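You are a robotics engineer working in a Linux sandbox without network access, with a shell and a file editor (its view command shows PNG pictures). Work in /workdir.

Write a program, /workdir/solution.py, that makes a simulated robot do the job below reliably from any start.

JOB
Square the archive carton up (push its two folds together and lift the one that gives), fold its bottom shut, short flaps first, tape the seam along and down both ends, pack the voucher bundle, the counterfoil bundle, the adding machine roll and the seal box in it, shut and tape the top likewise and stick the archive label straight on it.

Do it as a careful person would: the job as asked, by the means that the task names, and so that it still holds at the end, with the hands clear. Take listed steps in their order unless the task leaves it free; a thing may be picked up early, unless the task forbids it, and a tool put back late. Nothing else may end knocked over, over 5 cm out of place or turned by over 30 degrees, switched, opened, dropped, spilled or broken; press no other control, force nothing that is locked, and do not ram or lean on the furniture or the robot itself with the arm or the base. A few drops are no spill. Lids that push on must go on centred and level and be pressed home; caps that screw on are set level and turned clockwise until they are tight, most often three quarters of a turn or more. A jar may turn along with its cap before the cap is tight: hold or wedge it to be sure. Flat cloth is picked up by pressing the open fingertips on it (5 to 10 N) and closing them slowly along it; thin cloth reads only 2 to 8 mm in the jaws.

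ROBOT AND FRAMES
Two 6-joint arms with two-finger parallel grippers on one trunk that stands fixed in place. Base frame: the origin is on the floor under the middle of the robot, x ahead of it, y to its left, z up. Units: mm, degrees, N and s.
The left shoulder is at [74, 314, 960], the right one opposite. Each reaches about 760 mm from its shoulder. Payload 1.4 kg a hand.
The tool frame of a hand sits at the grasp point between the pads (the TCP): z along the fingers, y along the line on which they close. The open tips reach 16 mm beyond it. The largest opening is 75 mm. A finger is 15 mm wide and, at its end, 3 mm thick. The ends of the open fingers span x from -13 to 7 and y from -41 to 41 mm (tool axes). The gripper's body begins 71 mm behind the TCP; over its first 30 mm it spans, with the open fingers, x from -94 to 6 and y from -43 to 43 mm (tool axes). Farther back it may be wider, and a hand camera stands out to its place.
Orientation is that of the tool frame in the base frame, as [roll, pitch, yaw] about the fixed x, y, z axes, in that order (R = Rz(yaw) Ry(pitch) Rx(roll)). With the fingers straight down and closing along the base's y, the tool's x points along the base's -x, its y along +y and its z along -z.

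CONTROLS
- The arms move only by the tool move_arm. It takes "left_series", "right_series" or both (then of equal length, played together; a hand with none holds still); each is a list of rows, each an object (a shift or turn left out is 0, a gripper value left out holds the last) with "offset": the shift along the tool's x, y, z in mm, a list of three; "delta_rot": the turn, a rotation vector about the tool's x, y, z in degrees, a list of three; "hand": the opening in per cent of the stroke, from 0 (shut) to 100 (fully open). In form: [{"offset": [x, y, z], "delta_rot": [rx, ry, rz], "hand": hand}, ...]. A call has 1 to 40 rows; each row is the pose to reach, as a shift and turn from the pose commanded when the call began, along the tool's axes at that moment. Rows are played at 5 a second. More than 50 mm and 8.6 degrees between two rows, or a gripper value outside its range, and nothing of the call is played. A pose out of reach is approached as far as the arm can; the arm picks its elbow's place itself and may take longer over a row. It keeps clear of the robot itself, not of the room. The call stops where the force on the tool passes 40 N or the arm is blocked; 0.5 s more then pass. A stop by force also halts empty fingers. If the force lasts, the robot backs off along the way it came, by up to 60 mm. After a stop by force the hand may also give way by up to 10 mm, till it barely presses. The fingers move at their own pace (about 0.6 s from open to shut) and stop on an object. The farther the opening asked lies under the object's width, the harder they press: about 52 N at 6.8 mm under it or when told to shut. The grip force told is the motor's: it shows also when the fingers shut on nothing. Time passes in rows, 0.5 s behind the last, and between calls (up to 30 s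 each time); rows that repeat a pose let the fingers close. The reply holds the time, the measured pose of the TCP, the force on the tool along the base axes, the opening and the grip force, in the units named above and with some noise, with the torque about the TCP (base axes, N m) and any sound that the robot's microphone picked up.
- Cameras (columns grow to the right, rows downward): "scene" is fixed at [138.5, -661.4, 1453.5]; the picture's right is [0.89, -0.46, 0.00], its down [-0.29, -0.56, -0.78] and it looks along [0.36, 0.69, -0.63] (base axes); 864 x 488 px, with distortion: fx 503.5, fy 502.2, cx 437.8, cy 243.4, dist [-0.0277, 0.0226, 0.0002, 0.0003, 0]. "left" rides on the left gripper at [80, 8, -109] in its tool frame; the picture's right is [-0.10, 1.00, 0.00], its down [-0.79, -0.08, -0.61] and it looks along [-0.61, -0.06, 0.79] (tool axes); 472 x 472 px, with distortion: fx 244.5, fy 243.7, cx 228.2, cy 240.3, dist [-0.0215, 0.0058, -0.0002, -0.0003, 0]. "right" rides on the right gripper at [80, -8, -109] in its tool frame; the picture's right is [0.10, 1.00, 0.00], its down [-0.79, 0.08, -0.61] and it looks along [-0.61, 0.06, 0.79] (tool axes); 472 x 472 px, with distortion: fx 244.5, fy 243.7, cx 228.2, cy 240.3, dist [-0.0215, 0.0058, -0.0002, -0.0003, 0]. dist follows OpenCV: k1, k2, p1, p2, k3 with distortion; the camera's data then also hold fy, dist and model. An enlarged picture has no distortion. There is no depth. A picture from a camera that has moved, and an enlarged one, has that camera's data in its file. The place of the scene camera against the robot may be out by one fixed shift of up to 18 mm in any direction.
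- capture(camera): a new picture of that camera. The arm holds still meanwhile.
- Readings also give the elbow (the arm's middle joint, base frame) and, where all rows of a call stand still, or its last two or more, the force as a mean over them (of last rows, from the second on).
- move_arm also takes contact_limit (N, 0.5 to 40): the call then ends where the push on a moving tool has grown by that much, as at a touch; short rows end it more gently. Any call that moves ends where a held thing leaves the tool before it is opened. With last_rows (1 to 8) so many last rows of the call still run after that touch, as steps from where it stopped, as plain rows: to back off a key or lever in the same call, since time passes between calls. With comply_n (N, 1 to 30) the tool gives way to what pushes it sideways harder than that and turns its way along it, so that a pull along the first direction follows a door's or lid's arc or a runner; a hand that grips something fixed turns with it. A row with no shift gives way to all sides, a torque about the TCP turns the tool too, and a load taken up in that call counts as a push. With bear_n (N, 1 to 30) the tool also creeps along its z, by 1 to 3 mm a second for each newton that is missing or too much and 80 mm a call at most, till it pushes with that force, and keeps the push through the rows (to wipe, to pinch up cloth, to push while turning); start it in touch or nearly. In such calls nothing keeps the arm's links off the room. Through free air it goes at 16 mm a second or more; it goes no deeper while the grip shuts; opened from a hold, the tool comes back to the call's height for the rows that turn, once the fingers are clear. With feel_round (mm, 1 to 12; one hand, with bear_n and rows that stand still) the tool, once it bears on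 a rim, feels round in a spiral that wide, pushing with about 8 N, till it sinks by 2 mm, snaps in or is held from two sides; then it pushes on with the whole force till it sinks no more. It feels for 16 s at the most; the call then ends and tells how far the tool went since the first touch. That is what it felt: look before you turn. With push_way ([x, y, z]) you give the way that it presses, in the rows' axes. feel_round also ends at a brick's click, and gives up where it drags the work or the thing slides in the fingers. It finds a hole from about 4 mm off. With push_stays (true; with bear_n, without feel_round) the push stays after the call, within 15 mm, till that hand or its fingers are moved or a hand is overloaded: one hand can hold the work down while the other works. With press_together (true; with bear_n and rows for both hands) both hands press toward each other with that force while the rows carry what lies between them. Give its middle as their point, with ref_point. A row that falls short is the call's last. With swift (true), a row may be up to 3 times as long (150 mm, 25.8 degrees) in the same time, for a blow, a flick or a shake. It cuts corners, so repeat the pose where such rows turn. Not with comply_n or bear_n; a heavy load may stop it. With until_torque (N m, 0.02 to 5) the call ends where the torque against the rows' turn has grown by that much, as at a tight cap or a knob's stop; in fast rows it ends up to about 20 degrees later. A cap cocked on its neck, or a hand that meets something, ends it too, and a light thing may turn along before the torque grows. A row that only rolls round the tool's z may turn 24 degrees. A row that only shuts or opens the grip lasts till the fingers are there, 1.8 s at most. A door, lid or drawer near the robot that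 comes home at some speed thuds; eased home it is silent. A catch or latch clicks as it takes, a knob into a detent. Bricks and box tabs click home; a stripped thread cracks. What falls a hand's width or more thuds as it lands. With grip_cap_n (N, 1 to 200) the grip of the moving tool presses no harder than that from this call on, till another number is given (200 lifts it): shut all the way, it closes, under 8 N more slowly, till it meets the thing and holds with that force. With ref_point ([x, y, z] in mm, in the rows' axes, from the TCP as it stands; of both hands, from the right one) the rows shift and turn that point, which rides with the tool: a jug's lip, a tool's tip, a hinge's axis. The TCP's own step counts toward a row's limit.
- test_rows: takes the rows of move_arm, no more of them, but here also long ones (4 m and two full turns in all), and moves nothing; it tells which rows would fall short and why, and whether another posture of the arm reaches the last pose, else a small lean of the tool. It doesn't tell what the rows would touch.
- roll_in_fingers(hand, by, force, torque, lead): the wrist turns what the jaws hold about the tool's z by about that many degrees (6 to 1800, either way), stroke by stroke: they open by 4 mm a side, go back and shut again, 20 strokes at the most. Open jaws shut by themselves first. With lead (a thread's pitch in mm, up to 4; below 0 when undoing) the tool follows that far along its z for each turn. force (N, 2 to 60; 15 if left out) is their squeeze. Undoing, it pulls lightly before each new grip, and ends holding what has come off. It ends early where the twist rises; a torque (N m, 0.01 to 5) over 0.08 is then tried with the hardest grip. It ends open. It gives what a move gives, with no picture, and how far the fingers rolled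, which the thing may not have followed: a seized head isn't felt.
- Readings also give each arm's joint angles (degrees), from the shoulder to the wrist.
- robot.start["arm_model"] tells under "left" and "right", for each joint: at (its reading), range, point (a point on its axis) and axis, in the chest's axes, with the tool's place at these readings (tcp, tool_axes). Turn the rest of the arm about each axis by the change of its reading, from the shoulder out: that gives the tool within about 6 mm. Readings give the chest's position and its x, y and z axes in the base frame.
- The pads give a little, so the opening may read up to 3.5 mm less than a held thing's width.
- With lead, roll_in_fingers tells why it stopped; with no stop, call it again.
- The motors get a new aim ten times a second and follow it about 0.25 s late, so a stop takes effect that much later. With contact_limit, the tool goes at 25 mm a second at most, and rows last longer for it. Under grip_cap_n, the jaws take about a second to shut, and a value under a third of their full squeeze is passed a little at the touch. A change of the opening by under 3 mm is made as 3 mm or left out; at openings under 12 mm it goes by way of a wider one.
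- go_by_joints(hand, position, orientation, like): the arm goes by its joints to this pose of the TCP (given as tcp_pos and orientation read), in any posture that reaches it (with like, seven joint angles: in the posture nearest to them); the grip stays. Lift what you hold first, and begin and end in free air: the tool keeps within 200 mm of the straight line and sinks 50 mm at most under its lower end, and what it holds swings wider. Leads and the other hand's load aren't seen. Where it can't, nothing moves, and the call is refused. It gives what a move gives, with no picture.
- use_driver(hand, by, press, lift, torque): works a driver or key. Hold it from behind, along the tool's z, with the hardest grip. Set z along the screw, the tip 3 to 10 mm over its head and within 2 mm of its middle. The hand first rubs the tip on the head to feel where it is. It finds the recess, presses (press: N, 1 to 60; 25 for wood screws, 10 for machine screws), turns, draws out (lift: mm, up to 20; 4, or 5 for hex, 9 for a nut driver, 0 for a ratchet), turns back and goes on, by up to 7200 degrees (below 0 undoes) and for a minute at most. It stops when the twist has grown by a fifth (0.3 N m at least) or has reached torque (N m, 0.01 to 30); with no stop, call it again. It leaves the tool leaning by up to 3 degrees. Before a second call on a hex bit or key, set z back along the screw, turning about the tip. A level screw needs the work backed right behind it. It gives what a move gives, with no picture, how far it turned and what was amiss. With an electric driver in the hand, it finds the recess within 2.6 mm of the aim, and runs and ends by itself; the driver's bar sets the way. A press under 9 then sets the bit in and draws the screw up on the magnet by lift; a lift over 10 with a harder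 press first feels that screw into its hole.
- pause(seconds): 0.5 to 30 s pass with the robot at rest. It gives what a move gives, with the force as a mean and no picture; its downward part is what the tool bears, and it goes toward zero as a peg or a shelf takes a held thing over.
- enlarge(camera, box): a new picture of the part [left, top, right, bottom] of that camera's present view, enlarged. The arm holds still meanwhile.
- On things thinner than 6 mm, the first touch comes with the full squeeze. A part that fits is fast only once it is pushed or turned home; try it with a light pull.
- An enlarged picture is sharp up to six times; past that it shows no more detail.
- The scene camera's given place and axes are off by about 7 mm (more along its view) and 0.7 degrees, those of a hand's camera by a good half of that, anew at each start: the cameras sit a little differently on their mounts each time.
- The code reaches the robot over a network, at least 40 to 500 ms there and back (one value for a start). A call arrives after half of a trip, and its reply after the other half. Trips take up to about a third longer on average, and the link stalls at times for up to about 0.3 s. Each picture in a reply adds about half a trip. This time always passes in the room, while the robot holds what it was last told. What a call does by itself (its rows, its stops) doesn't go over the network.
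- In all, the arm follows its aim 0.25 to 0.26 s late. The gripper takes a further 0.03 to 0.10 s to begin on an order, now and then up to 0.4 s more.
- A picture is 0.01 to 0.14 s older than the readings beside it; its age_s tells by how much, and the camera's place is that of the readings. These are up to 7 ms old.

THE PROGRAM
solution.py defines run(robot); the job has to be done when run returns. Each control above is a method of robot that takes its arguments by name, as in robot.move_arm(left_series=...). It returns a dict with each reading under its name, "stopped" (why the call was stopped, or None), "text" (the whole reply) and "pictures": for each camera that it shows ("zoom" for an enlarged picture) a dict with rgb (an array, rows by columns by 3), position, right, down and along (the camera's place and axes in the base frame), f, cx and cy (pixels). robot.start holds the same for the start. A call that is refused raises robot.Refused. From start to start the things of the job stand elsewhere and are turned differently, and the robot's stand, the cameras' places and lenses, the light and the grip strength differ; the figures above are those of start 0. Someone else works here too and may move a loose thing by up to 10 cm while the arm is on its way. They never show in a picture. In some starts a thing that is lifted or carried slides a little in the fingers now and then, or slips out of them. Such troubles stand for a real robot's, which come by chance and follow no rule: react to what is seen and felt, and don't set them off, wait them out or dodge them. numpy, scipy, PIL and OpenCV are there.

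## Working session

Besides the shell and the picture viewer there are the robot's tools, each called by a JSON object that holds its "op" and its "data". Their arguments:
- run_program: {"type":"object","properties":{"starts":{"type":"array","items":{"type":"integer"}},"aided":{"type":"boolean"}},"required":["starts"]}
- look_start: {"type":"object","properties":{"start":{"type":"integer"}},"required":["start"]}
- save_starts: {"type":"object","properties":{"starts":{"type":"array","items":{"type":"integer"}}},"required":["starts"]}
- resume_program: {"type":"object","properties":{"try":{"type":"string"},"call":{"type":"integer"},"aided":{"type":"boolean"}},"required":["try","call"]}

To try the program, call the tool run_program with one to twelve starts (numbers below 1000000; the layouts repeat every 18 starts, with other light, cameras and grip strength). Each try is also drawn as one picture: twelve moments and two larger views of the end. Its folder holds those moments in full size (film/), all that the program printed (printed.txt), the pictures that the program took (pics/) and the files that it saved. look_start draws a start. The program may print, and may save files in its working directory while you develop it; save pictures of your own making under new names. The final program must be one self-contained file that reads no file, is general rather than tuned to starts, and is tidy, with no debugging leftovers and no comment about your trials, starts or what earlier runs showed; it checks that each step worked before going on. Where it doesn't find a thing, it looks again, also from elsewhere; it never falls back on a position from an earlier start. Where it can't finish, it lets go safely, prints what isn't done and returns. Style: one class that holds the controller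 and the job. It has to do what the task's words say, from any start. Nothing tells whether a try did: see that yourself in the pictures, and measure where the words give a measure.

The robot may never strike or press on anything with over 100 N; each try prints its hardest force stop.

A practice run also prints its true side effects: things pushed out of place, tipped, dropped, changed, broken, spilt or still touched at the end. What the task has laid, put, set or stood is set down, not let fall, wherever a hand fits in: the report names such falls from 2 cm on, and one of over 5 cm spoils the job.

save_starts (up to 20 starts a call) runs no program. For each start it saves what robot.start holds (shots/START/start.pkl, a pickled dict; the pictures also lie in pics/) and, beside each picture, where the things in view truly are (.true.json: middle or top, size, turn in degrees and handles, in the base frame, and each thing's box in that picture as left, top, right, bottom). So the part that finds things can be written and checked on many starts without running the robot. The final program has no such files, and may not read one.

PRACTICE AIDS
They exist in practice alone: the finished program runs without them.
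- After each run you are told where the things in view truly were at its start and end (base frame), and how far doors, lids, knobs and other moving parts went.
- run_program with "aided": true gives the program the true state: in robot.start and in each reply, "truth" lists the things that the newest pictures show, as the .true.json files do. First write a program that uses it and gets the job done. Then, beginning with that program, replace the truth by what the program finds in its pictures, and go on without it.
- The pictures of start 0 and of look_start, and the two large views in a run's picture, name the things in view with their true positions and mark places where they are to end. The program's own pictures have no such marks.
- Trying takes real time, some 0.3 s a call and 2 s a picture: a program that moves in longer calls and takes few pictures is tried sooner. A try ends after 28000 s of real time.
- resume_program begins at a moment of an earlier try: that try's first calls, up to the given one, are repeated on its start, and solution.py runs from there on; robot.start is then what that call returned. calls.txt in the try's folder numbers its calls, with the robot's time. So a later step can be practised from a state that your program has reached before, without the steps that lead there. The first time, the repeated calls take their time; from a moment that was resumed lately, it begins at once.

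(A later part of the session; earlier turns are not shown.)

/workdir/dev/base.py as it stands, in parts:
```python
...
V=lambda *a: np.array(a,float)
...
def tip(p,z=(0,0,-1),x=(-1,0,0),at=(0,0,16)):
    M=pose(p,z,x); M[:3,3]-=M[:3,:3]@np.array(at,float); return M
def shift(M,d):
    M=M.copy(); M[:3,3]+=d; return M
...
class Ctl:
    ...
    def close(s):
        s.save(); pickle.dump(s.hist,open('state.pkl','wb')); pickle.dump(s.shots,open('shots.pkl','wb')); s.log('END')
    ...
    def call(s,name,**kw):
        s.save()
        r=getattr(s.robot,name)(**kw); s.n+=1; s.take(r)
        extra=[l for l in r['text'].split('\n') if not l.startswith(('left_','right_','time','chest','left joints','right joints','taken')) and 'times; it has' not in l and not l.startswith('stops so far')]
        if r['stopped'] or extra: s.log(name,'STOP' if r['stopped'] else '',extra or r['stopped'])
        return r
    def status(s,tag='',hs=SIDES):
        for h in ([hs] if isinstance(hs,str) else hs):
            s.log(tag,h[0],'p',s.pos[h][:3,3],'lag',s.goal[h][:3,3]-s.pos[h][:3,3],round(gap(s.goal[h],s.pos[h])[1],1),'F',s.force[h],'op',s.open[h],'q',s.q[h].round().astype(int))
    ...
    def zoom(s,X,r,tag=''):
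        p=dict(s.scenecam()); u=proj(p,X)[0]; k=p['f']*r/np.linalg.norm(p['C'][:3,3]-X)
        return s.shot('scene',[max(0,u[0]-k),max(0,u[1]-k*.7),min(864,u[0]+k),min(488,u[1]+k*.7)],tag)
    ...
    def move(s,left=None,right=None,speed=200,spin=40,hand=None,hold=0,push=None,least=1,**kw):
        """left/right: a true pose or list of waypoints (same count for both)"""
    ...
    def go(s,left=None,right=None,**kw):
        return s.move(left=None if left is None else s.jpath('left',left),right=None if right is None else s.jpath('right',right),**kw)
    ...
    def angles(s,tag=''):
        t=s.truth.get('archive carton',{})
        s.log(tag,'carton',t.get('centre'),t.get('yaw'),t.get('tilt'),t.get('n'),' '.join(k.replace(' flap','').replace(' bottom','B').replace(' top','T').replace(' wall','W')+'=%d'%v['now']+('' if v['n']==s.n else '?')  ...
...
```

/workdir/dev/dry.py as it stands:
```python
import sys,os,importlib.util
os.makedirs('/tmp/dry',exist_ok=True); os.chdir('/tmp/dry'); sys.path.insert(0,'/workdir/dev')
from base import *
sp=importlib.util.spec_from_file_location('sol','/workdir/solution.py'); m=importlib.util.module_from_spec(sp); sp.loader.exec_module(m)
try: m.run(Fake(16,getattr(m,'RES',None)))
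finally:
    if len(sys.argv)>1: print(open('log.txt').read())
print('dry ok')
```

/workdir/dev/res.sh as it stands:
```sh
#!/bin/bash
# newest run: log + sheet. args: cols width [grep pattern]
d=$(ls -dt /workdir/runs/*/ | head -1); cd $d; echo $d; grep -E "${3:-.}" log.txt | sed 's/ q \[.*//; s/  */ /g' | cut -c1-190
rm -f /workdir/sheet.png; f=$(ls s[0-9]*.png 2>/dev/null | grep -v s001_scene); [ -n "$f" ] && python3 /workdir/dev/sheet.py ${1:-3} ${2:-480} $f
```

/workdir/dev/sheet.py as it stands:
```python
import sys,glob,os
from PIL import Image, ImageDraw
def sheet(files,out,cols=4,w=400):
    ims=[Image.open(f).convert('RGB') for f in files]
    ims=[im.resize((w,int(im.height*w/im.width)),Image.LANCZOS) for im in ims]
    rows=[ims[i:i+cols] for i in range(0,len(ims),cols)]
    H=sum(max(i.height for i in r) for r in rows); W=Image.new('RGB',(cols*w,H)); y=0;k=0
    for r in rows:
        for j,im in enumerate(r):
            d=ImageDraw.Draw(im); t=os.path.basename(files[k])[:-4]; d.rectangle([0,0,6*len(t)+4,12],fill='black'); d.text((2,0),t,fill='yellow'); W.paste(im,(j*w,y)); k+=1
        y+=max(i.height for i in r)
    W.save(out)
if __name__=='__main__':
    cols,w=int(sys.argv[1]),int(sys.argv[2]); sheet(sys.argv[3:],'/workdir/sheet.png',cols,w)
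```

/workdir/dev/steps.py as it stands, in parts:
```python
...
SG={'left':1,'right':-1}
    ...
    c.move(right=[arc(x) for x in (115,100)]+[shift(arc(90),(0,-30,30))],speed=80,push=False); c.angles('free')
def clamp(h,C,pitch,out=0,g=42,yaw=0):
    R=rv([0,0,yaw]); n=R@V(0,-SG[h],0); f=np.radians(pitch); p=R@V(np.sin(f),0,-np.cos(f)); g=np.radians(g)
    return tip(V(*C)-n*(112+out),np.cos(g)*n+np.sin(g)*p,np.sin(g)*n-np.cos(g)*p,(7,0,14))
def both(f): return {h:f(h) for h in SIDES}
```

{"op": "run_program", "data": {"starts": [16], "aided": true}}

```text
start 16: the program ran to its end; ended at 64 s after 28 calls; force stops 0; side effects: none; picture: runs/021_start16/film.png
truly, at the start (base frame, mm): archive carton middle [480.0, -10.0, 752.0], turned -90.0 degrees; voucher bundle middle [394.0, 282.0, 776.0], turned -99.0 degrees; archive carton inside top [440.0, -10.0, 828.0], turned -90.0 degrees; counterfoil bundle middle [590.0, 251.0, 774.0], turned -99.0 degrees; adding machine roll middle [499.0, 310.0, 781.0], turned -99.0 degrees; seal box middle [485.0, 223.0, 777.0], turned -99.0 degrees; archive label middle [413.0, -400.0, 837.0], turned -90.0 degrees; label feeder middle [439.0, -400.0, 799.0], turned -90.0 degrees; tape board middle [495.0, -470.0, 764.0], turned -90.0 degrees; red tape gun middle [559.0, -472.0, 791.0], turned -90.0 degrees; archive carton right bottom flap middle [400.0, -195.0, 754.0], turned to -0.0 degrees (shut 90.0, open 0.0); archive carton back bottom flap middle [396.0, -160.0, 761.0], turned to 0.0 degrees (shut 90.0, open 0.0); goods board middle [495.0, 266.0, 764.0], turned -99.0 degrees; archive carton back wall middle [480.0, -160.0, 761.0], turned to 178.0 degrees (shut 90.0, open 0.0)
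truly, at the end (base frame, mm): archive carton middle [438.0, -21.0, 752.0], turned -90.0 degrees; voucher bundle middle [394.0, 282.0, 776.0], turned -99.0 degrees; counterfoil bundle middle [590.0, 251.0, 774.0], turned -99.0 degrees; adding machine roll middle [499.0, 310.0, 781.0], turned -99.0 degrees; seal box middle [499.0, 197.0, 777.0], turned -102.0 degrees; archive label middle [413.0, -400.0, 837.0], turned -90.0 degrees; archive carton left wall middle [438.0, 92.0, 829.0], turned to 91.0 degrees (shut 90.0, open 0.0); archive carton left bottom flap middle [358.0, 92.0, 829.0], turned to 0.0 degrees (shut 90.0, open 0.0); archive carton left top flap middle [518.0, 92.0, 829.0], turned to 0.0 degrees (shut 90.0, open 0.0); archive carton back wall middle [438.0, -18.0, 905.0], turned to 89.0 degrees (shut 90.0, open 0.0); archive carton back bottom flap middle [354.0, -18.0, 905.0], turned to 0.1 degrees (shut 90.0, open 0.0); archive carton back top flap middle [522.0, -18.0, 905.0], turned to 0.0 degrees (shut 90.0, open 0.0); label feeder middle [439.0, -400.0, 799.0], turned -90.0 degrees; archive carton right wall middle [438.0, -132.0, 829.0], turned to 91.0 degrees (shut 90.0, open 0.0); archive carton right bottom flap middle [358.0, -131.0, 829.0], turned to 1.2 degrees (shut 90.0, open 0.0); archive carton right top flap middle [518.0, -131.0, 829.0], turned to -0.0 degrees (shut 90.0, open 0.0)
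truly, parts that move: archive carton right bottom flap turns from 90 (shut) to 0 (open) degrees: -0 at the start, -0 to 1.2 on the way, 1.2 at the end; archive carton back bottom flap turns from 90 (shut) to 0 (open) degrees: 0 at the start, 0 to 0.1 on the way, 0.1 at the end; archive carton back wall turns from 90 (shut) to 0 (open) degrees: 178 at the start, 45 to 178 on the way, 89 at the end; archive carton left wall turns from 90 (shut) to 0 (open) degrees: 2 at the start, 2 to 135 on the way, 91 at the end; archive carton left bottom flap turns from 90 (shut) to 0 (open) degrees: 0 at the start, 0 to 0 on the way, 0 at the end; archive carton left top flap turns from 90 (shut) to 0 (open) degrees: 0 at the start, 0 to 0 on the way, 0 at the end; archive carton back top flap turns from 90 (shut) to 0 (open) degrees: 0 at the start, 0 to 0 on the way, 0 at the end; archive carton front bottom flap turns from 90 (shut) to 0 (open) degrees: 0 at the start, 0 to 0 on the way, 0 at the end
```

```bash
cd /workdir; dev/res.sh 3 500 | sed 's/backB.*leftW/leftW/'
```

```text
/workdir/runs/021_start16/
[15 t=31] 132 r p [472.2 -42.3 848.8] lag [ 9.6 6.2 17.5] 3.7 F [-1.3 -1. 4.1] op 0.0
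[15 t=31] carton [477.0, 1.0, 752.0] -91.0 0 15 leftW=135 rightB=0
[17 t=41] free carton [477.0, 1.0, 752.0] -91.0 0 17 leftW=91 rightB=0
[20 t=50] l p [483.3 144.8 855.8] lag [-10.2 -1.7 -26.2] 6.8 F [-4.4 1.6 8.8] op 74.5
[20 t=50] r p [ 471.9 -155.5 831.7] lag [ 1.2 0.4 -2.2] 0.2 F [-1.5 -1.3 1.9] op 74.8
[21 t=52] l p [481.4 122.1 855.9] lag [ -8.3 -1. -26.3] 7.9 F [-0.7 7.8 6.2] op 74.5
[21 t=52] r p [ 467.7 -130.3 832.3] lag [ 5.4 -2.8 -2.7] 1.9 F [-0.7 -6.9 0.9] op 74.8
[21 t=52] carton [480.0, -1.0, 752.0] -90.0 0 21 leftW=89 rightB=0
[23 t=57] l p [444. 36.7 928.8] lag [ -2.4 20.4 -34.9] 8.5 F [-3.7 0.6 5. ] op 74.8
[23 t=57] r p [ 445.9 -183.3 921. ] lag [ -4.4 -13.7 -27.2] 5.3 F [-3.3 -2.7 3.9] op 74.5
[23 t=57] carton [438.0, -21.0, 753.0] -90.0 2 23 leftW=74 rightB=1 rightT=0 rightW=74
[25 t=59] l p [450.2 34.7 925.3] lag [ -8.6 22.4 -51.5] 11.6 F [-1.1 3. 8.4] op 74.8
[25 t=59] r p [ 452.2 -186.7 917.6] lag [-10.7 -10.4 -43.8] 7.8 F [-3.6 -6.6 10.1] op 74.1
[25 t=59] carton [439.0, -21.0, 755.0] -90.0 4 25 leftW=73 rightB=1 rightT=0 rightW=73
[26 t=61] carton [439.0, -21.0, 756.0] -90.0 5 26 leftW=82 rightB=1 rightT=0 rightW=82
[28 t=63] carton [438.0, -21.0, 752.0] -90.0 0 28 leftW=91 rightB=1 rightT=0? rightW=91
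[28 t=63] END
```

View /workdir/sheet.png

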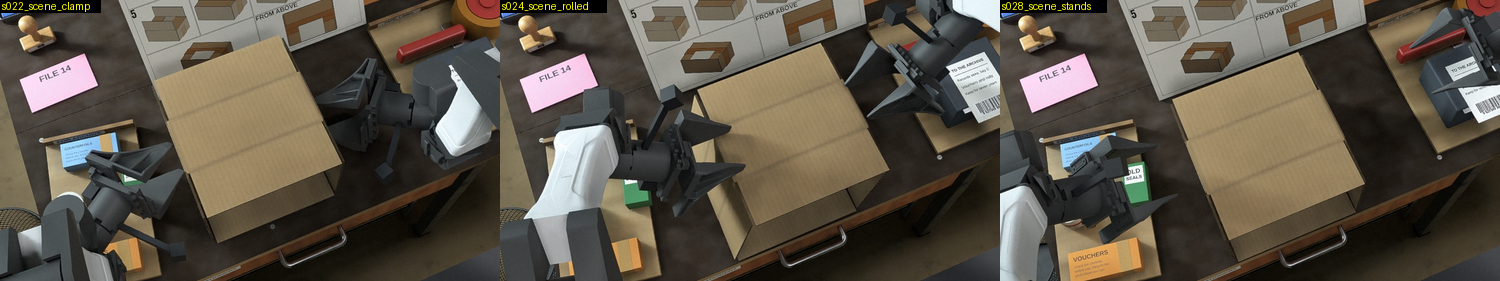

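```bash
cd /workdir
cat > solution.py <<'E'
import sys
sys.path.insert(0,'/workdir/dev')
from steps import *
RES=('021_start16',17)
def run(robot):
    c=Ctl(robot,RES)
    try:
        C=V(477,0,838)
        c.move(right=shift(c.goal['right'],(-20,-60,30)))
        c.go(**both(lambda h:clamp(h,C+V(0,0,110),58,45)),hand={'left':80,'right':80})
        c.move(**both(lambda h:clamp(h,C,58,18)))
        F=7; push=both(lambda h:(0,-SG[h]*F,0))
        c.move(**both(lambda h:clamp(h,C,58,0)),speed=30,push=push,hold=2); c.status(); c.angles()
        for p,f in (((470,0,865),58),((460,-30,905),50),((460,-60,925),25),((460,-70,920),-5),((460,-70,900),-30)):
            c.move(**both(lambda h:clamp(h,p,f)),speed=60,spin=25); c.status(); c.angles()
            if f in(58,25,-30): c.zoom(C,330,'roll')
        D=V(460,-70,0)
        c.move(**both(lambda h:clamp(h,D+V(0,0,868),-30)),speed=40); c.status(); c.angles()
        c.move(**both(lambda h:clamp(h,D+V(0,0,868),-30,25)),speed=40,push=False); c.angles()
        c.move(**both(lambda h:clamp(h,D+V(0,0,950),10,90)))
        c.zoom(C,330,'stands'); c.angles()
    finally: c.close()
E
python3 dev/dry.py v | grep ' p ' | tail -2
```

```text
[27 t=18]  l p [453.8  39.1 935.1] lag [  6.6  18.  -11. ] 4.3 F [0 0 0] op 60.0 q [ 16  32  96  37  41 107]
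[27 t=18]  r p [ 456.7 -178.7  932.7] lag [  3.7 -18.4  -8.6] 3.6 F [0 0 0] op 60.0 q [-5 40 85 70 41 84]Traceback (most recent call last):
  File "/workdir/dev/dry.py", line 5, in <module>
    try: m.run(Fake(16,getattr(m,'RES',None)))
         ~~~~~^^^^^^^^^^^^^^^^^^^^^^^^^^^^^^^^
  File "/workdir/solution.py", line 15, in run
    c.move(**both(lambda h:clamp(h,p,f)),speed=60,spin=25); c.status(); c.angles()
    ~~~~~~^^^^^^^^^^^^^^^^^^^^^^^^^^^^^^^^^^^^^^^^^^^^^^^^
  File "/workdir/dev/base.py", line 93, in move
    if worst>2: raise RuntimeError(f'out of reach {h} {worst:.1f} {q.round()}')
                ^^^^^^^^^^^^^^^^^^^^^^^^^^^^^^^^^^^^^^^^^^^^^^^^^^^^^^^^^^^^^^^
RuntimeError: out of reach right 44.8 [-6. 58. 61. 88. 47. 86.]
```

{"op": "resume_program", "data": {"try": "021_start16", "call": 17, "aided": true}}

```text
start 16: the program crashed; ended at 61 s after 10 calls; force stops 0; side effects: none; picture: runs/022_start16/film.png
truly, at the start (base frame, mm): archive carton middle [480.0, -10.0, 752.0], turned -90.0 degrees; voucher bundle middle [394.0, 282.0, 776.0], turned -99.0 degrees; archive carton inside top [440.0, -10.0, 828.0], turned -90.0 degrees; counterfoil bundle middle [590.0, 251.0, 774.0], turned -99.0 degrees; adding machine roll middle [499.0, 310.0, 781.0], turned -99.0 degrees; seal box middle [485.0, 223.0, 777.0], turned -99.0 degrees; archive label middle [413.0, -400.0, 837.0], turned -90.0 degrees; label feeder middle [439.0, -400.0, 799.0], turned -90.0 degrees; tape board middle [495.0, -470.0, 764.0], turned -90.0 degrees; red tape gun middle [559.0, -472.0, 791.0], turned -90.0 degrees; archive carton right bottom flap middle [400.0, -195.0, 754.0], turned to -0.0 degrees (shut 90.0, open 0.0); archive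 carton back bottom flap middle [396.0, -160.0, 761.0], turned to 0.0 degrees (shut 90.0, open 0.0); goods board middle [495.0, 266.0, 764.0], turned -99.0 degrees; archive carton back wall middle [480.0, -160.0, 761.0], turned to 178.0 degrees (shut 90.0, open 0.0)
truly, at the end (base frame, mm): archive carton middle [465.0, 13.0, 752.0], turned -90.0 degrees; voucher bundle middle [394.0, 282.0, 776.0], turned -99.0 degrees; counterfoil bundle middle [590.0, 251.0, 774.0], turned -99.0 degrees; adding machine roll middle [499.0, 310.0, 781.0], turned -99.0 degrees; seal box middle [488.0, 202.0, 777.0], turned -101.0 degrees; archive label middle [413.0, -400.0, 837.0], turned -90.0 degrees; archive carton back wall middle [464.0, -39.0, 896.0], turned to 110.4 degrees (shut 90.0, open 0.0); archive carton back bottom flap middle [381.0, -39.0, 896.0], turned to 0.0 degrees (shut 90.0, open 0.0); archive carton left wall middle [465.0, 99.0, 825.0], turned to 69.6 degrees (shut 90.0, open 0.0); archive carton right wall middle [464.0, -125.0, 823.0], turned to 69.6 degrees (shut 90.0, open 0.0); archive carton back top flap middle [548.0, -39.0, 896.0], turned to 0.0 degrees (shut 90.0, open 0.0); archive carton left bottom flap middle [385.0, 99.0, 825.0], turned to -0.0 degrees (shut 90.0, open 0.0); archive carton right bottom flap middle [384.0, -125.0, 823.0], turned to -0.0 degrees (shut 90.0, open 0.0); archive carton right top flap middle [544.0, -125.0, 823.0], turned to -0.0 degrees (shut 90.0, open 0.0); archive carton left top flap middle [545.0, 99.0, 825.0], turned to -0.0 degrees (shut 90.0, open 0.0); archive carton front bottom flap middle [381.0, 13.0, 752.0], turned to 0.0 degrees (shut 90.0, open 0.0)
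truly, parts that move: archive carton right bottom flap turns from 90 (shut) to 0 (open) degrees: -0 at the start, -0 to -0 on the way, -0 at the end; archive carton back bottom flap turns from 90 (shut) to 0 (open) degrees: 0 at the start, 0 to 0 on the way, 0 at the end; archive carton back wall turns from 90 (shut) to 0 (open) degrees: 178 at the start, 45 to 178 on the way, 110.4 at the end; archive carton left wall turns from 90 (shut) to 0 (open) degrees: 2 at the start, 2 to 135 on the way, 69.6 at the end; archive carton left bottom flap turns from 90 (shut) to 0 (open) degrees: 0 at the start, 0 to 0 on the way, -0 at the end; archive carton left top flap turns from 90 (shut) to 0 (open) degrees: 0 at the start, 0 to 0 on the way, -0 at the end; archive carton back top flap turns from 90 (shut) to 0 (open) degrees: 0 at the start, 0 to 0 on the way, 0 at the end; archive carton front bottom flap turns from 90 (shut) to 0 (open) degrees: 0 at the start, 0 to 0 on the way, 0 at the end
Traceback (most recent call last):
  File "solution.py", line 15, in run
    c.move(**both(lambda h:clamp(h,p,f)),speed=60,spin=25); c.status(); c.angles()
    ~~~~~~^^^^^^^^^^^^^^^^^^^^^^^^^^^^^^^^^^^^^^^^^^^^^^^^
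  File "/workdir/dev/base.py", line 93, in move
    if worst>2: raise RuntimeError(f'out of reach {h} {worst:.1f} {q.round()}')
                ^^^^^^^^^^^^^^^^^^^^^^^^^^^^^^^^^^^^^^^^^^^^^^^^^^^^^^^^^^^^^^^
RuntimeError: out of reach right 44.8 [-6. 58. 61. 88. 47. 86.]
```

```bash
cd /workdir; dev/res.sh 4 400 | sed 's/backB.*leftW/leftW/'
```

```text
/workdir/runs/022_start16/
[21 t=52] l p [476.8 126.9 852.9] lag [ -3.4 0.2 -12.7] 3.2 F [-0.7 8. 3.7] op 59.5
[21 t=52] r p [ 470. -125.6 842.5] lag [ 3.5 -1.5 -2.3] 1.3 F [-0.5 -6.9 0.4] op 59.8
[21 t=52] carton [477.0, 2.0, 752.0] -91.0 0 21 leftW=90 rightB=0
[22 t=53] l p [467.1 127.3 867.1] lag [-0.7 -0.2 0.1] 0.4 F [ 0.5 6.7 -1.4] op 59.8
[22 t=53] r p [ 466.3 -125.4 868.7] lag [ 0.1 -1.6 -1.5] 0.9 F [ 0.5 -6.1 -0.7] op 59.8
[22 t=53] carton [477.0, 2.0, 752.0] -91.0 0 22 leftW=90 rightB=0
[24 t=56] l p [455.1 92.9 910.4] lag [ 1.7 4.2 -2.7] 1.8 F [ 0.2 5.2 -0.6] op 59.8
[24 t=56] r p [ 457.2 -154.7 905.4] lag [-0.4 -2.4 2.3] 0.9 F [-0.2 -6.1 -1.4] op 59.8
[24 t=56] carton [478.0, -7.0, 762.0] -90.0 5 24 leftW=74 rightB=0 rightT=0 rightW=74
[25 t=58] l p [447.8 49.3 940.5] lag [ 10.4 17.8 -11.8] 4.7 F [-0.9 0.5 0.1] op 59.8
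[25 t=58] r p [ 448.1 -168. 935.9] lag [ 10.2 -19.1 -7.1] 3.9 F [-1. 0.4 0.3] op 59.8
[25 t=58] carton [465.0, 13.0, 752.0] -90.0 0 25 leftW=69 rightB=0 rightT=0 rightW=69
[27 t=60] l p [454.2 39.4 935.5] lag [ 6.2 17.7 -11.3] 4.1 F [-1.4 0.5 0.2] op 59.8
[27 t=60] r p [ 456.2 -177.9 933.8] lag [ 4.2 -19.2 -9.6] 3.9 F [-2.6 1.3 0.5] op 59.8
[27 t=60] carton [465.0, 13.0, 752.0] -90.0 0 27 leftW=69 rightB=0 rightT=0 rightW=69
[27 t=60] END
```

View /workdir/sheet.png

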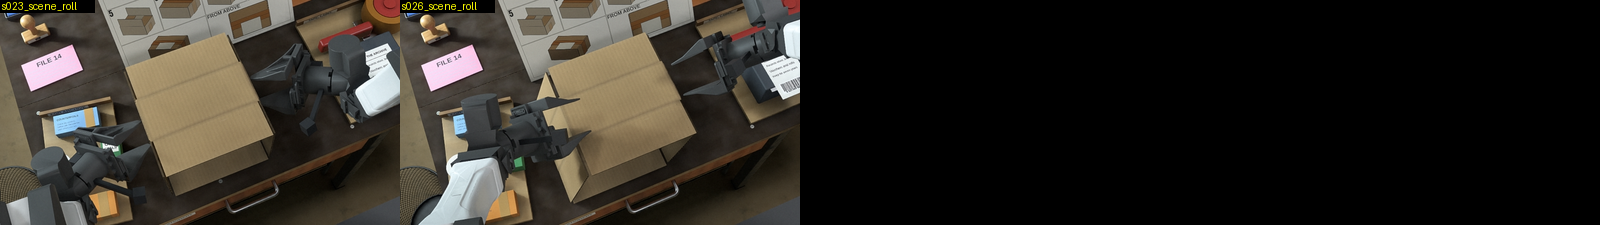

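```bash
cd /workdir/runs/022_start16; ls film; python3 - <<'E'
import cv2,numpy as np,glob
a=cv2.imread('s023_scene_roll.png'); b=cv2.imread('s026_scene_roll.png'); print(a.shape)
cv2.imwrite('/workdir/sheet.png',np.hstack([a,b]))
E
```

```text
00_0s.png
01_6s.png
02_13s.png
03_13s.png
04_20s.png
05_26s.png
06_38s.png
07_48s.png
08_54s.png
09_54s.png
10_60s.png
11_61s.png
(486, 864, 3)
```

View /workdir/sheet.png

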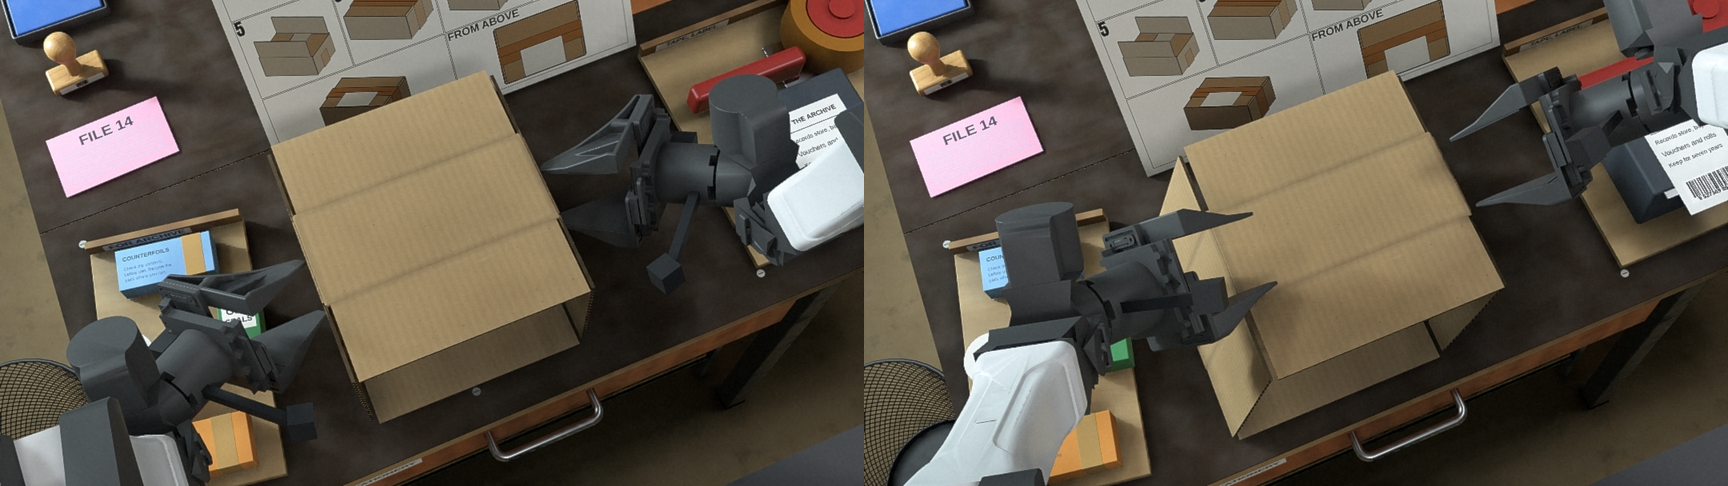

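```bash
cd /workdir; cat > solution.py <<'E'
import sys
sys.path.insert(0,'/workdir/dev')
from steps import *
RES=('021_start16',17)
def run(robot):
    c=Ctl(robot,RES)
    try:
        def cen(): return V(*c.truth.get('archive carton',{'centre':(477,-60,0)})['centre'][:2],0)
        c.move(right=shift(c.goal['right'],(-20,-60,30)))
        c.go(left=tip((477,135,900),(.1,-.3,-1)),right=tip((460,-290,950),(.2,0,-1)))
        c.move(left=[tip((477,130,765),(.1,-.3,-1)),tip((477,55,765),(.1,-.3,-1)),tip((477,80,830),(.1,-.3,-1))],speed=80); c.angles('shoved')
        for g,F,op,f in ((42,7,80,58),(42,16,80,58),(25,7,80,58),(42,7,0,58)):
            C=cen()+V(0,0,828)
            c.move(**both(lambda h:clamp(h,C+V(0,0,40),f,25,g)),hand={'left':op,'right':op},push=False,least=4)
            c.move(**both(lambda h:clamp(h,C,f,12,g)))
            c.move(**both(lambda h:clamp(h,C,f,0,g)),speed=30,push=both(lambda h:(0,-SG[h]*F,0)),hold=2); c.status((g,F,op)); c.angles()
            c.move(**both(lambda h:clamp(h,C+V(0,0,30),f,0,g)),speed=30); c.status(); c.angles()
            c.call('pause',seconds=2); c.angles()
            c.move(**both(lambda h:clamp(h,C,f,0,g)),speed=60)
            c.move(**both(lambda h:clamp(h,C,f,15,g)),speed=60,push=False,least=3); c.angles()
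    finally: c.close()
E
python3 dev/dry.py
```

```text
dry ok
```

{"op": "resume_program", "data": {"try": "021_start16", "call": 17, "aided": true}}

```text
start 16: the program ran to its end; ended at 103 s after 31 calls; force stops 1, the hardest at 42 N; side effects: seal box is still touched; picture: runs/023_start16/film.png
truly, at the start (base frame, mm): archive carton middle [480.0, -10.0, 752.0], turned -90.0 degrees; voucher bundle middle [394.0, 282.0, 776.0], turned -99.0 degrees; archive carton inside top [440.0, -10.0, 828.0], turned -90.0 degrees; counterfoil bundle middle [590.0, 251.0, 774.0], turned -99.0 degrees; adding machine roll middle [499.0, 310.0, 781.0], turned -99.0 degrees; seal box middle [485.0, 223.0, 777.0], turned -99.0 degrees; archive label middle [413.0, -400.0, 837.0], turned -90.0 degrees; label feeder middle [439.0, -400.0, 799.0], turned -90.0 degrees; tape board middle [495.0, -470.0, 764.0], turned -90.0 degrees; red tape gun middle [559.0, -472.0, 791.0], turned -90.0 degrees; archive carton right bottom flap middle [400.0, -195.0, 754.0], turned to -0.0 degrees (shut 90.0, open 0.0); archive carton back bottom flap middle [396.0, -160.0, 761.0], turned to 0.0 degrees (shut 90.0, open 0.0); goods board middle [495.0, 266.0, 764.0], turned -99.0 degrees; archive carton back wall middle [480.0, -160.0, 761.0], turned to 178.0 degrees (shut 90.0, open 0.0)
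truly, at the end (base frame, mm): archive carton middle [479.0, -41.0, 752.0], turned -91.0 degrees; voucher bundle middle [394.0, 282.0, 776.0], turned -99.0 degrees; counterfoil bundle middle [590.0, 251.0, 774.0], turned -99.0 degrees; adding machine roll middle [499.0, 310.0, 781.0], turned -99.0 degrees; seal box middle [494.0, 235.0, 777.0], turned -102.0 degrees; archive label middle [413.0, -400.0, 837.0], turned -90.0 degrees; archive carton right wall middle [478.0, -152.0, 829.0], turned to 91.0 degrees (shut 90.0, open 0.0); archive carton left wall middle [480.0, 72.0, 829.0], turned to 91.0 degrees (shut 90.0, open 0.0); archive carton left bottom flap middle [400.0, 73.0, 829.0], turned to -0.0 degrees (shut 90.0, open 0.0); archive carton right bottom flap middle [398.0, -151.0, 829.0], turned to -0.0 degrees (shut 90.0, open 0.0); archive carton right top flap middle [558.0, -153.0, 829.0], turned to -0.0 degrees (shut 90.0, open 0.0); archive carton left top flap middle [560.0, 71.0, 829.0], turned to 0.0 degrees (shut 90.0, open 0.0); archive carton back wall middle [479.0, -39.0, 905.0], turned to 89.0 degrees (shut 90.0, open 0.0); archive carton back bottom flap middle [395.0, -38.0, 905.0], turned to -0.0 degrees (shut 90.0, open 0.0); archive carton front bottom flap middle [395.0, -41.0, 752.0], turned to 0.0 degrees (shut 90.0, open 0.0); goods board middle [495.0, 266.0, 764.0], turned -99.0 degrees
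truly, parts that move: archive carton right bottom flap turns from 90 (shut) to 0 (open) degrees: -0 at the start, -0 to -0 on the way, -0 at the end; archive carton back bottom flap turns from 90 (shut) to 0 (open) degrees: 0 at the start, 0 to 0 on the way, -0 at the end; archive carton back wall turns from 90 (shut) to 0 (open) degrees: 178 at the start, 87.9 to 178 on the way, 89 at the end; archive carton right wall turns from 90 (shut) to 0 (open) degrees: 91 at the start, 78.3 to 92.1 on the way, 91 at the end; archive carton right top flap turns from 90 (shut) to 0 (open) degrees: -0 at the start, -0 to -0 on the way, -0 at the end; archive carton back top flap turns from 90 (shut) to 0 (open) degrees: -0 at the start, -0 to -0 on the way, -0 at the end; archive carton left bottom flap turns from 90 (shut) to 0 (open) degrees: -0 at the start, -0 to -0 on the way, -0 at the end; archive carton left wall turns from 90 (shut) to 0 (open) degrees: 91 at the start, 78.3 to 92.1 on the way, 91 at the end
```

```bash
cd /workdir; dev/res.sh 4 400 | sed 's/backB.*leftW/leftW/; s/ rightB.*//'
```

```text
/workdir/runs/023_start16/
[20 t=50] shoved carton [478.0, -49.0, 752.0] -90.0 0 20 leftW=78
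[23 t=56] (42, 7, 80) l p [473.1 77.2 832.4] lag [ 1.3 0.9 -2.2] 1.1 F [-0.4 7. -0.6] op 59.8
[23 t=56] (42, 7, 80) r p [ 473.3 -175.6 830.8] lag [ 1.2 -0.5 -0.6] 0.5 F [ 0.4 -7.1 -0.1] op 59.8
[23 t=56] carton [478.0, -46.0, 752.0] -89.0 0 23 leftW=89
[24 t=59] l p [474.4 77.2 859.1] lag [0. 0.9 1.1] 0.6 F [ 1.1 6.7 -0.3] op 59.8
[24 t=59] r p [ 473.7 -175.5 860.7] lag [ 0.8 -0.6 -0.5] 0.4 F [ 0.8 -6.6 -1.5] op 59.8
[24 t=59] carton [478.0, -46.0, 752.0] -89.0 0 24 leftW=89
[25 t=61] carton [478.0, -46.0, 752.0] -89.0 0 25 leftW=89
[27 t=64] carton [478.0, -46.0, 752.0] -89.0 0 27 leftW=89
[30 t=69] (42, 16, 80) l p [471.5 78.1 833. ] lag [ 2.9 3. -2.8] 1.6 F [-0.4 15.9 0.3] op 59.8
[30 t=69] (42, 16, 80) r p [ 470. -169.7 834. ] lag [ 4.4 -3.4 -3.8] 2.1 F [ 0.3 -15.7 -0.2] op 59.8
[30 t=69] carton [478.0, -43.0, 752.0] -90.0 0 30 leftW=90
[31 t=71] l p [471.9 78.8 860.8] lag [ 2.6 2.3 -0.6] 1.4 F [ 0.9 16. -0.2] op 59.8
[31 t=71] r p [ 472. -169.3 861.2] lag [ 2.5 -3.8 -1. ] 1.4 F [ 0. -16. -1.] op 59.8
[31 t=71] carton [478.0, -43.0, 752.0] -90.0 0 31 leftW=90
[32 t=74] carton [478.0, -43.0, 752.0] -90.0 0 32 leftW=90
[34 t=77] carton [478.0, -43.0, 752.0] -90.0 0 34 leftW=89
[36 t=80] move_arm STOP ['stopped in row 2 (right hand): the force on the tool passed its limit at 42 N (the readings are from after the stop); the commanded pose is now the measured one']
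[37 t=83] move_arm ['the right wrist leant on something, up to 16 N']
[37 t=83] (25, 7, 80) l p [475.3 81.7 840.6] lag [ 3. 2.9 -12.8] 2.9 F [-1.3 7.4 3.9] op 59.8
[37 t=83] (25, 7, 80) r p [ 481.5 -173. 848.5] lag [ -3.1 2.3 -20.7] 3.1 F [-2.6 -7.5 4.5] op 59.8
[37 t=83] carton [480.0, -43.0, 752.0] -90.0 0 37 leftW=90
[38 t=85] move_arm ['the right wrist leant on something, up to 13 N']
[38 t=85] l p [475.4 83.6 852.1] lag [3. 1. 5.7] 1.6 F [ 0.1 6.8 -1.5] op 59.8
[38 t=85] r p [ 479. -171.1 855.4] lag [-0.6 0.5 2.4] 0.5 F [ 0.3 -6.5 -1.5] op 59.5
[38 t=85] carton [475.0, -43.0, 759.0] -91.0 2 38 leftW=91
[39 t=88] carton [475.0, -42.0, 759.0] -91.0 2 39 leftW=91
[40 t=89] move_arm ['the right wrist leant on something, up to 15 N']
[41 t=90] move_arm ['the right wrist leant on something, up to 23 N']
[41 t=90] carton [480.0, -42.0, 752.0] -92.0 0 41 leftW=91
[42 t=92] move_arm ['the right wrist leant on something, up to 16 N']
[44 t=95] (42, 7, 0) l p [473.8 84.8 831.7] lag [ 2.6 0.3 -1.5] 0.5 F [0.1 7.2 0.2] op 0.0
[44 t=95] (42, 7, 0) r p [ 475. -167.6 832.2] lag [ 1.4 -1.5 -2. ] 1.0 F [-0.3 -7.4 0.8] op 0.0
[44 t=95] carton [479.0, -41.0, 752.0] -91.0 0 44 leftW=91
[45 t=97] l p [475.3 84.7 859.3] lag [1.2 0.3 0.9] 0.3 F [ 1.1 6.9 -0.7] op 0.0
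[45 t=97] r p [ 475.8 -167.6 859.6] lag [ 0.7 -1.5 0.6] 0.5 F [-0.1 -7.6 -0.4] op 0.0
[45 t=97] carton [479.0, -42.0, 752.0] -91.0 0 45 leftW=91
[46 t=100] carton [479.0, -42.0, 752.0] -91.0 0 46 leftW=91
[48 t=103] carton [479.0, -41.0, 752.0] -91.0 0 48 leftW=91
[48 t=103] END
```

```bash
cd /workdir
cat > solution.py <<'E'
import sys
sys.path.insert(0,'/workdir/dev')
from steps import *
RES=('021_start16',17)
def run(robot):
    c=Ctl(robot,RES)
    try:
        def cen(): return V(*c.truth.get('archive carton',{'centre':(477,0,0)})['centre'][:2],0)
        c.move(right=shift(c.goal['right'],(-20,-60,30)))
        c.go(**both(lambda h:clamp(h,cen()+V(0,0,930),65,40)),hand={'left':55,'right':55})
        for g,F,op,f in ((36,6,55,65),(30,6,55,65),(25,6,55,65),(18,6,55,65),(50,6,55,65),(30,6,0,65)):
            C=cen()+V(0,0,868)
            c.move(**both(lambda h:clamp(h,C,f,14,g)),hand={'left':op,'right':op},least=4)
            c.move(**both(lambda h:clamp(h,C,f,0,g)),speed=30,push=both(lambda h:(0,-SG[h]*F,0)))
            c.move(**both(lambda h:clamp(h,C+V(0,0,15),f,0,g)),speed=30); c.status((g,F,op)); c.angles()
            c.move(**both(lambda h:[clamp(h,C-V(0,0,2),f,0,g)]),speed=60)
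            c.move(**both(lambda h:clamp(h,C,f,14,g)),speed=60,push=False,least=3)
    finally: c.close()
E
python3 dev/dry.py
```

```text
dry ok
```

{"op": "resume_program", "data": {"try": "021_start16", "call": 17, "aided": true}}

```text
start 16: the program ran to its end; ended at 93 s after 32 calls; force stops 0; side effects: none; picture: runs/024_start16/film.png
truly, at the start (base frame, mm): archive carton middle [480.0, -10.0, 752.0], turned -90.0 degrees; voucher bundle middle [394.0, 282.0, 776.0], turned -99.0 degrees; archive carton inside top [440.0, -10.0, 828.0], turned -90.0 degrees; counterfoil bundle middle [590.0, 251.0, 774.0], turned -99.0 degrees; adding machine roll middle [499.0, 310.0, 781.0], turned -99.0 degrees; seal box middle [485.0, 223.0, 777.0], turned -99.0 degrees; archive label middle [413.0, -400.0, 837.0], turned -90.0 degrees; label feeder middle [439.0, -400.0, 799.0], turned -90.0 degrees; tape board middle [495.0, -470.0, 764.0], turned -90.0 degrees; red tape gun middle [559.0, -472.0, 791.0], turned -90.0 degrees; archive carton right bottom flap middle [400.0, -195.0, 754.0], turned to -0.0 degrees (shut 90.0, open 0.0); archive carton back bottom flap middle [396.0, -160.0, 761.0], turned to 0.0 degrees (shut 90.0, open 0.0); goods board middle [495.0, 266.0, 764.0], turned -99.0 degrees; archive carton back wall middle [480.0, -160.0, 761.0], turned to 178.0 degrees (shut 90.0, open 0.0)
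truly, at the end (base frame, mm): voucher bundle middle [394.0, 282.0, 776.0], turned -99.0 degrees; archive carton inside top [453.0, 9.0, 828.0], turned -90.0 degrees; counterfoil bundle middle [590.0, 251.0, 774.0], turned -99.0 degrees; adding machine roll middle [499.0, 310.0, 781.0], turned -99.0 degrees; seal box middle [485.0, 223.0, 777.0], turned -99.0 degrees; archive label middle [413.0, -400.0, 837.0], turned -90.0 degrees; archive carton left wall middle [493.0, 122.0, 829.0], turned to 91.0 degrees (shut 90.0, open 0.0); archive carton right wall middle [493.0, -101.0, 829.0], turned to 91.0 degrees (shut 90.0, open 0.0); archive carton left bottom flap middle [413.0, 122.0, 829.0], turned to -0.0 degrees (shut 90.0, open 0.0); archive carton right bottom flap middle [413.0, -102.0, 829.0], turned to -0.0 degrees (shut 90.0, open 0.0); archive carton left top flap middle [573.0, 122.0, 829.0], turned to -0.0 degrees (shut 90.0, open 0.0); archive carton right top flap middle [573.0, -101.0, 829.0], turned to -0.0 degrees (shut 90.0, open 0.0); archive carton back wall middle [493.0, 12.0, 905.0], turned to 89.0 degrees (shut 90.0, open 0.0); goods board middle [495.0, 266.0, 764.0], turned -99.0 degrees; archive carton back bottom flap middle [409.0, 12.0, 905.0], turned to -0.0 degrees (shut 90.0, open 0.0); archive carton back top flap middle [577.0, 12.0, 905.0], turned to -0.0 degrees (shut 90.0, open 0.0)
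truly, parts that move: archive carton right bottom flap turns from 90 (shut) to 0 (open) degrees: -0 at the start, -0 to -0 on the way, -0 at the end; archive carton back bottom flap turns from 90 (shut) to 0 (open) degrees: 0 at the start, 0 to 0 on the way, -0 at the end; archive carton back wall turns from 90 (shut) to 0 (open) degrees: 178 at the start, 88.9 to 178 on the way, 89 at the end; archive carton right wall turns from 90 (shut) to 0 (open) degrees: 91 at the start, 89.9 to 91.1 on the way, 91 at the end; archive carton right top flap turns from 90 (shut) to 0 (open) degrees: -0 at the start, -0 to -0 on the way, -0 at the end; archive carton back top flap turns from 90 (shut) to 0 (open) degrees: -0 at the start, -0 to -0 on the way, -0 at the end; archive carton left bottom flap turns from 90 (shut) to 0 (open) degrees: -0 at the start, -0 to -0 on the way, -0 at the end; archive carton left wall turns from 90 (shut) to 0 (open) degrees: 91 at the start, 89.9 to 91.1 on the way, 91 at the end
```

```bash
cd /workdir; dev/res.sh 4 400 | sed 's/backB.*leftW/leftW/; s/ rightB.*//'
```

```text
/workdir/runs/024_start16/
[22 t=53] (36, 6, 55) l p [473.3 128.6 880.9] lag [ 1.4 -0.2 3.2] 0.8 F [ 0.9 5.7 -0.3] op 41.1
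[22 t=53] (36, 6, 55) r p [ 473.9 -125.9 881.8] lag [ 0.7 -0.6 2.3] 0.4 F [ 1.2 -5.3 -2. ] op 41.1
[22 t=53] carton [481.0, 3.0, 762.0] -90.0 0 22 leftW=90
[27 t=60] (30, 6, 55) l p [480. 130.4 881.7] lag [1.2 0.2 1.7] 0.6 F [ 2.4 5.9 -2.7] op 41.1
[27 t=60] (30, 6, 55) r p [ 479.5 -124.8 881.2] lag [1.6 0.2 2.2] 0.5 F [-0.6 -6. -1.4] op 41.1
[27 t=60] carton [484.0, 5.0, 762.0] -90.0 1 27 leftW=90
[32 t=68] (25, 6, 55) l p [485.5 133.3 879.6] lag [ 0.9 -0.6 3.2] 0.3 F [ 0.5 6. -1.2] op 41.1
[32 t=68] (25, 6, 55) r p [ 484.4 -122.6 880. ] lag [ 2. -0.1 2.8] 0.4 F [ 0. -5.9 -1.6] op 41.1
[32 t=68] carton [487.0, 7.0, 761.0] -90.0 0 32 leftW=90
[37 t=75] (18, 6, 55) l p [489.3 134.9 878.4] lag [ 0.8 -0.4 3.6] 0.4 F [ 0.5 5.8 -0.9] op 41.1
[37 t=75] (18, 6, 55) r p [ 488.7 -120.7 878.6] lag [1.4 0.2 3.4] 0.5 F [ 1.2 -4.8 -1.4] op 41.1
[37 t=75] carton [489.0, 9.0, 760.0] -90.0 0 37 leftW=90
[42 t=83] (50, 6, 55) l p [482.5 133.5 884. ] lag [0.9 0.8 1.7] 0.3 F [-0.5 3.3 -2. ] op 41.1
[42 t=83] (50, 6, 55) r p [ 481.7 -117.2 883.8] lag [ 1.6 -1.2 1.9] 0.4 F [-0.3 -5.9 -1.2] op 41.1
[42 t=83] carton [489.0, 9.0, 752.0] -91.0 0 42 leftW=90
[47 t=90] (30, 6, 0) l p [487.1 136.4 878.9] lag [1. 0.2 4.5] 0.5 F [ 1. 5.9 -1.8] op 0.0
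[47 t=90] (30, 6, 0) r p [ 486.8 -118.4 879.9] lag [ 1.4 -0.2 3.5] 0.6 F [ 0. -6.7 -0.9] op 0.0
[47 t=90] carton [492.0, 9.0, 760.0] -90.0 1 47 leftW=90
[49 t=93] END
```

```bash
cd /workdir
sed -i 's/def clamp(h,C,pitch,out=0,g=42/def clamp(h,C,pitch,out=0,g=29/' dev/steps.py
cat >> dev/steps.py <<'E'
def cen(c,d=(477,0)): return V(*c.truth.get('archive carton',{'centre':d})['centre'][:2],0)
def shortflap(h,C,a,zh,r=52,lean=30):
    s=SG[h]; a=np.radians(a); l=np.radians(lean); p=C+V(0,s*(111.5-r*np.sin(a)+3*np.cos(a)),zh+r*np.cos(a)+3*np.sin(a))
    return tip(p,(.2,-s*np.sin(l),-np.cos(l)),(0,s,0),(0,0,14))
E
cat > solution.py <<'E'
import sys
sys.path.insert(0,'/workdir/dev')
from steps import *
RES=('021_start16',17)
def run(robot):
    c=Ctl(robot,RES)
    try:
        C=cen(c)+V(0,0,870)
        c.move(right=shift(c.goal['right'],(-20,-60,30)))
        c.go(**both(lambda h:clamp(h,C+V(0,0,60),72,40)),hand={'left':60,'right':60})
        c.move(**both(lambda h:clamp(h,C,76,14)))
        c.move(**both(lambda h:clamp(h,C,76,0)),speed=30,push=both(lambda h:(0,-SG[h]*7,0)))
        D=V(485,-80,0)
        c.move(**both(lambda h:[clamp(h,p,f) for p,f in ((C+V(0,0,25),74),((480,-30,940),50),((480,-70,945),20),(D+V(0,0,915),-6))]),speed=80,spin=30); c.status(); c.angles()
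        c.move(**both(lambda h:clamp(h,D+V(0,0,869),-8)),speed=40); c.status(); c.angles()
        c.move(**both(lambda h:clamp(h,D+V(0,0,869),-8,20)),speed=20,push=False); c.angles()
        c.move(**both(lambda h:clamp(h,D+V(0,0,930),10,50)))
        c.zoom(C,330,'stands'); c.angles()
        C=D-V(43,0,0)
        c.go(**both(lambda h:shift(shortflap(h,C,0,913),(0,SG[h]*30,0))),hand={'left':0,'right':0})
        last=0
        for a in (45,90,110,130):
            c.move(**both(lambda h:[shortflap(h,C,x,913) for x in np.linspace(last,a,4)]),speed=60); last=a; c.status(a); c.angles()
        c.zoom(C+V(0,0,900),230,'short'); c.call('pause',seconds=3)
        c.move(**both(lambda h:[shortflap(h,C,x,913) for x in (110,90,70,45,20)]),speed=100); c.angles('free')
        c.move(**both(lambda h:shift(c.goal[h],(0,SG[h]*90,40))))
        c.zoom(C+V(0,0,900),230,'free'); c.angles()
    finally: c.close()
E
python3 dev/dry.py
```

```text
dry ok
```

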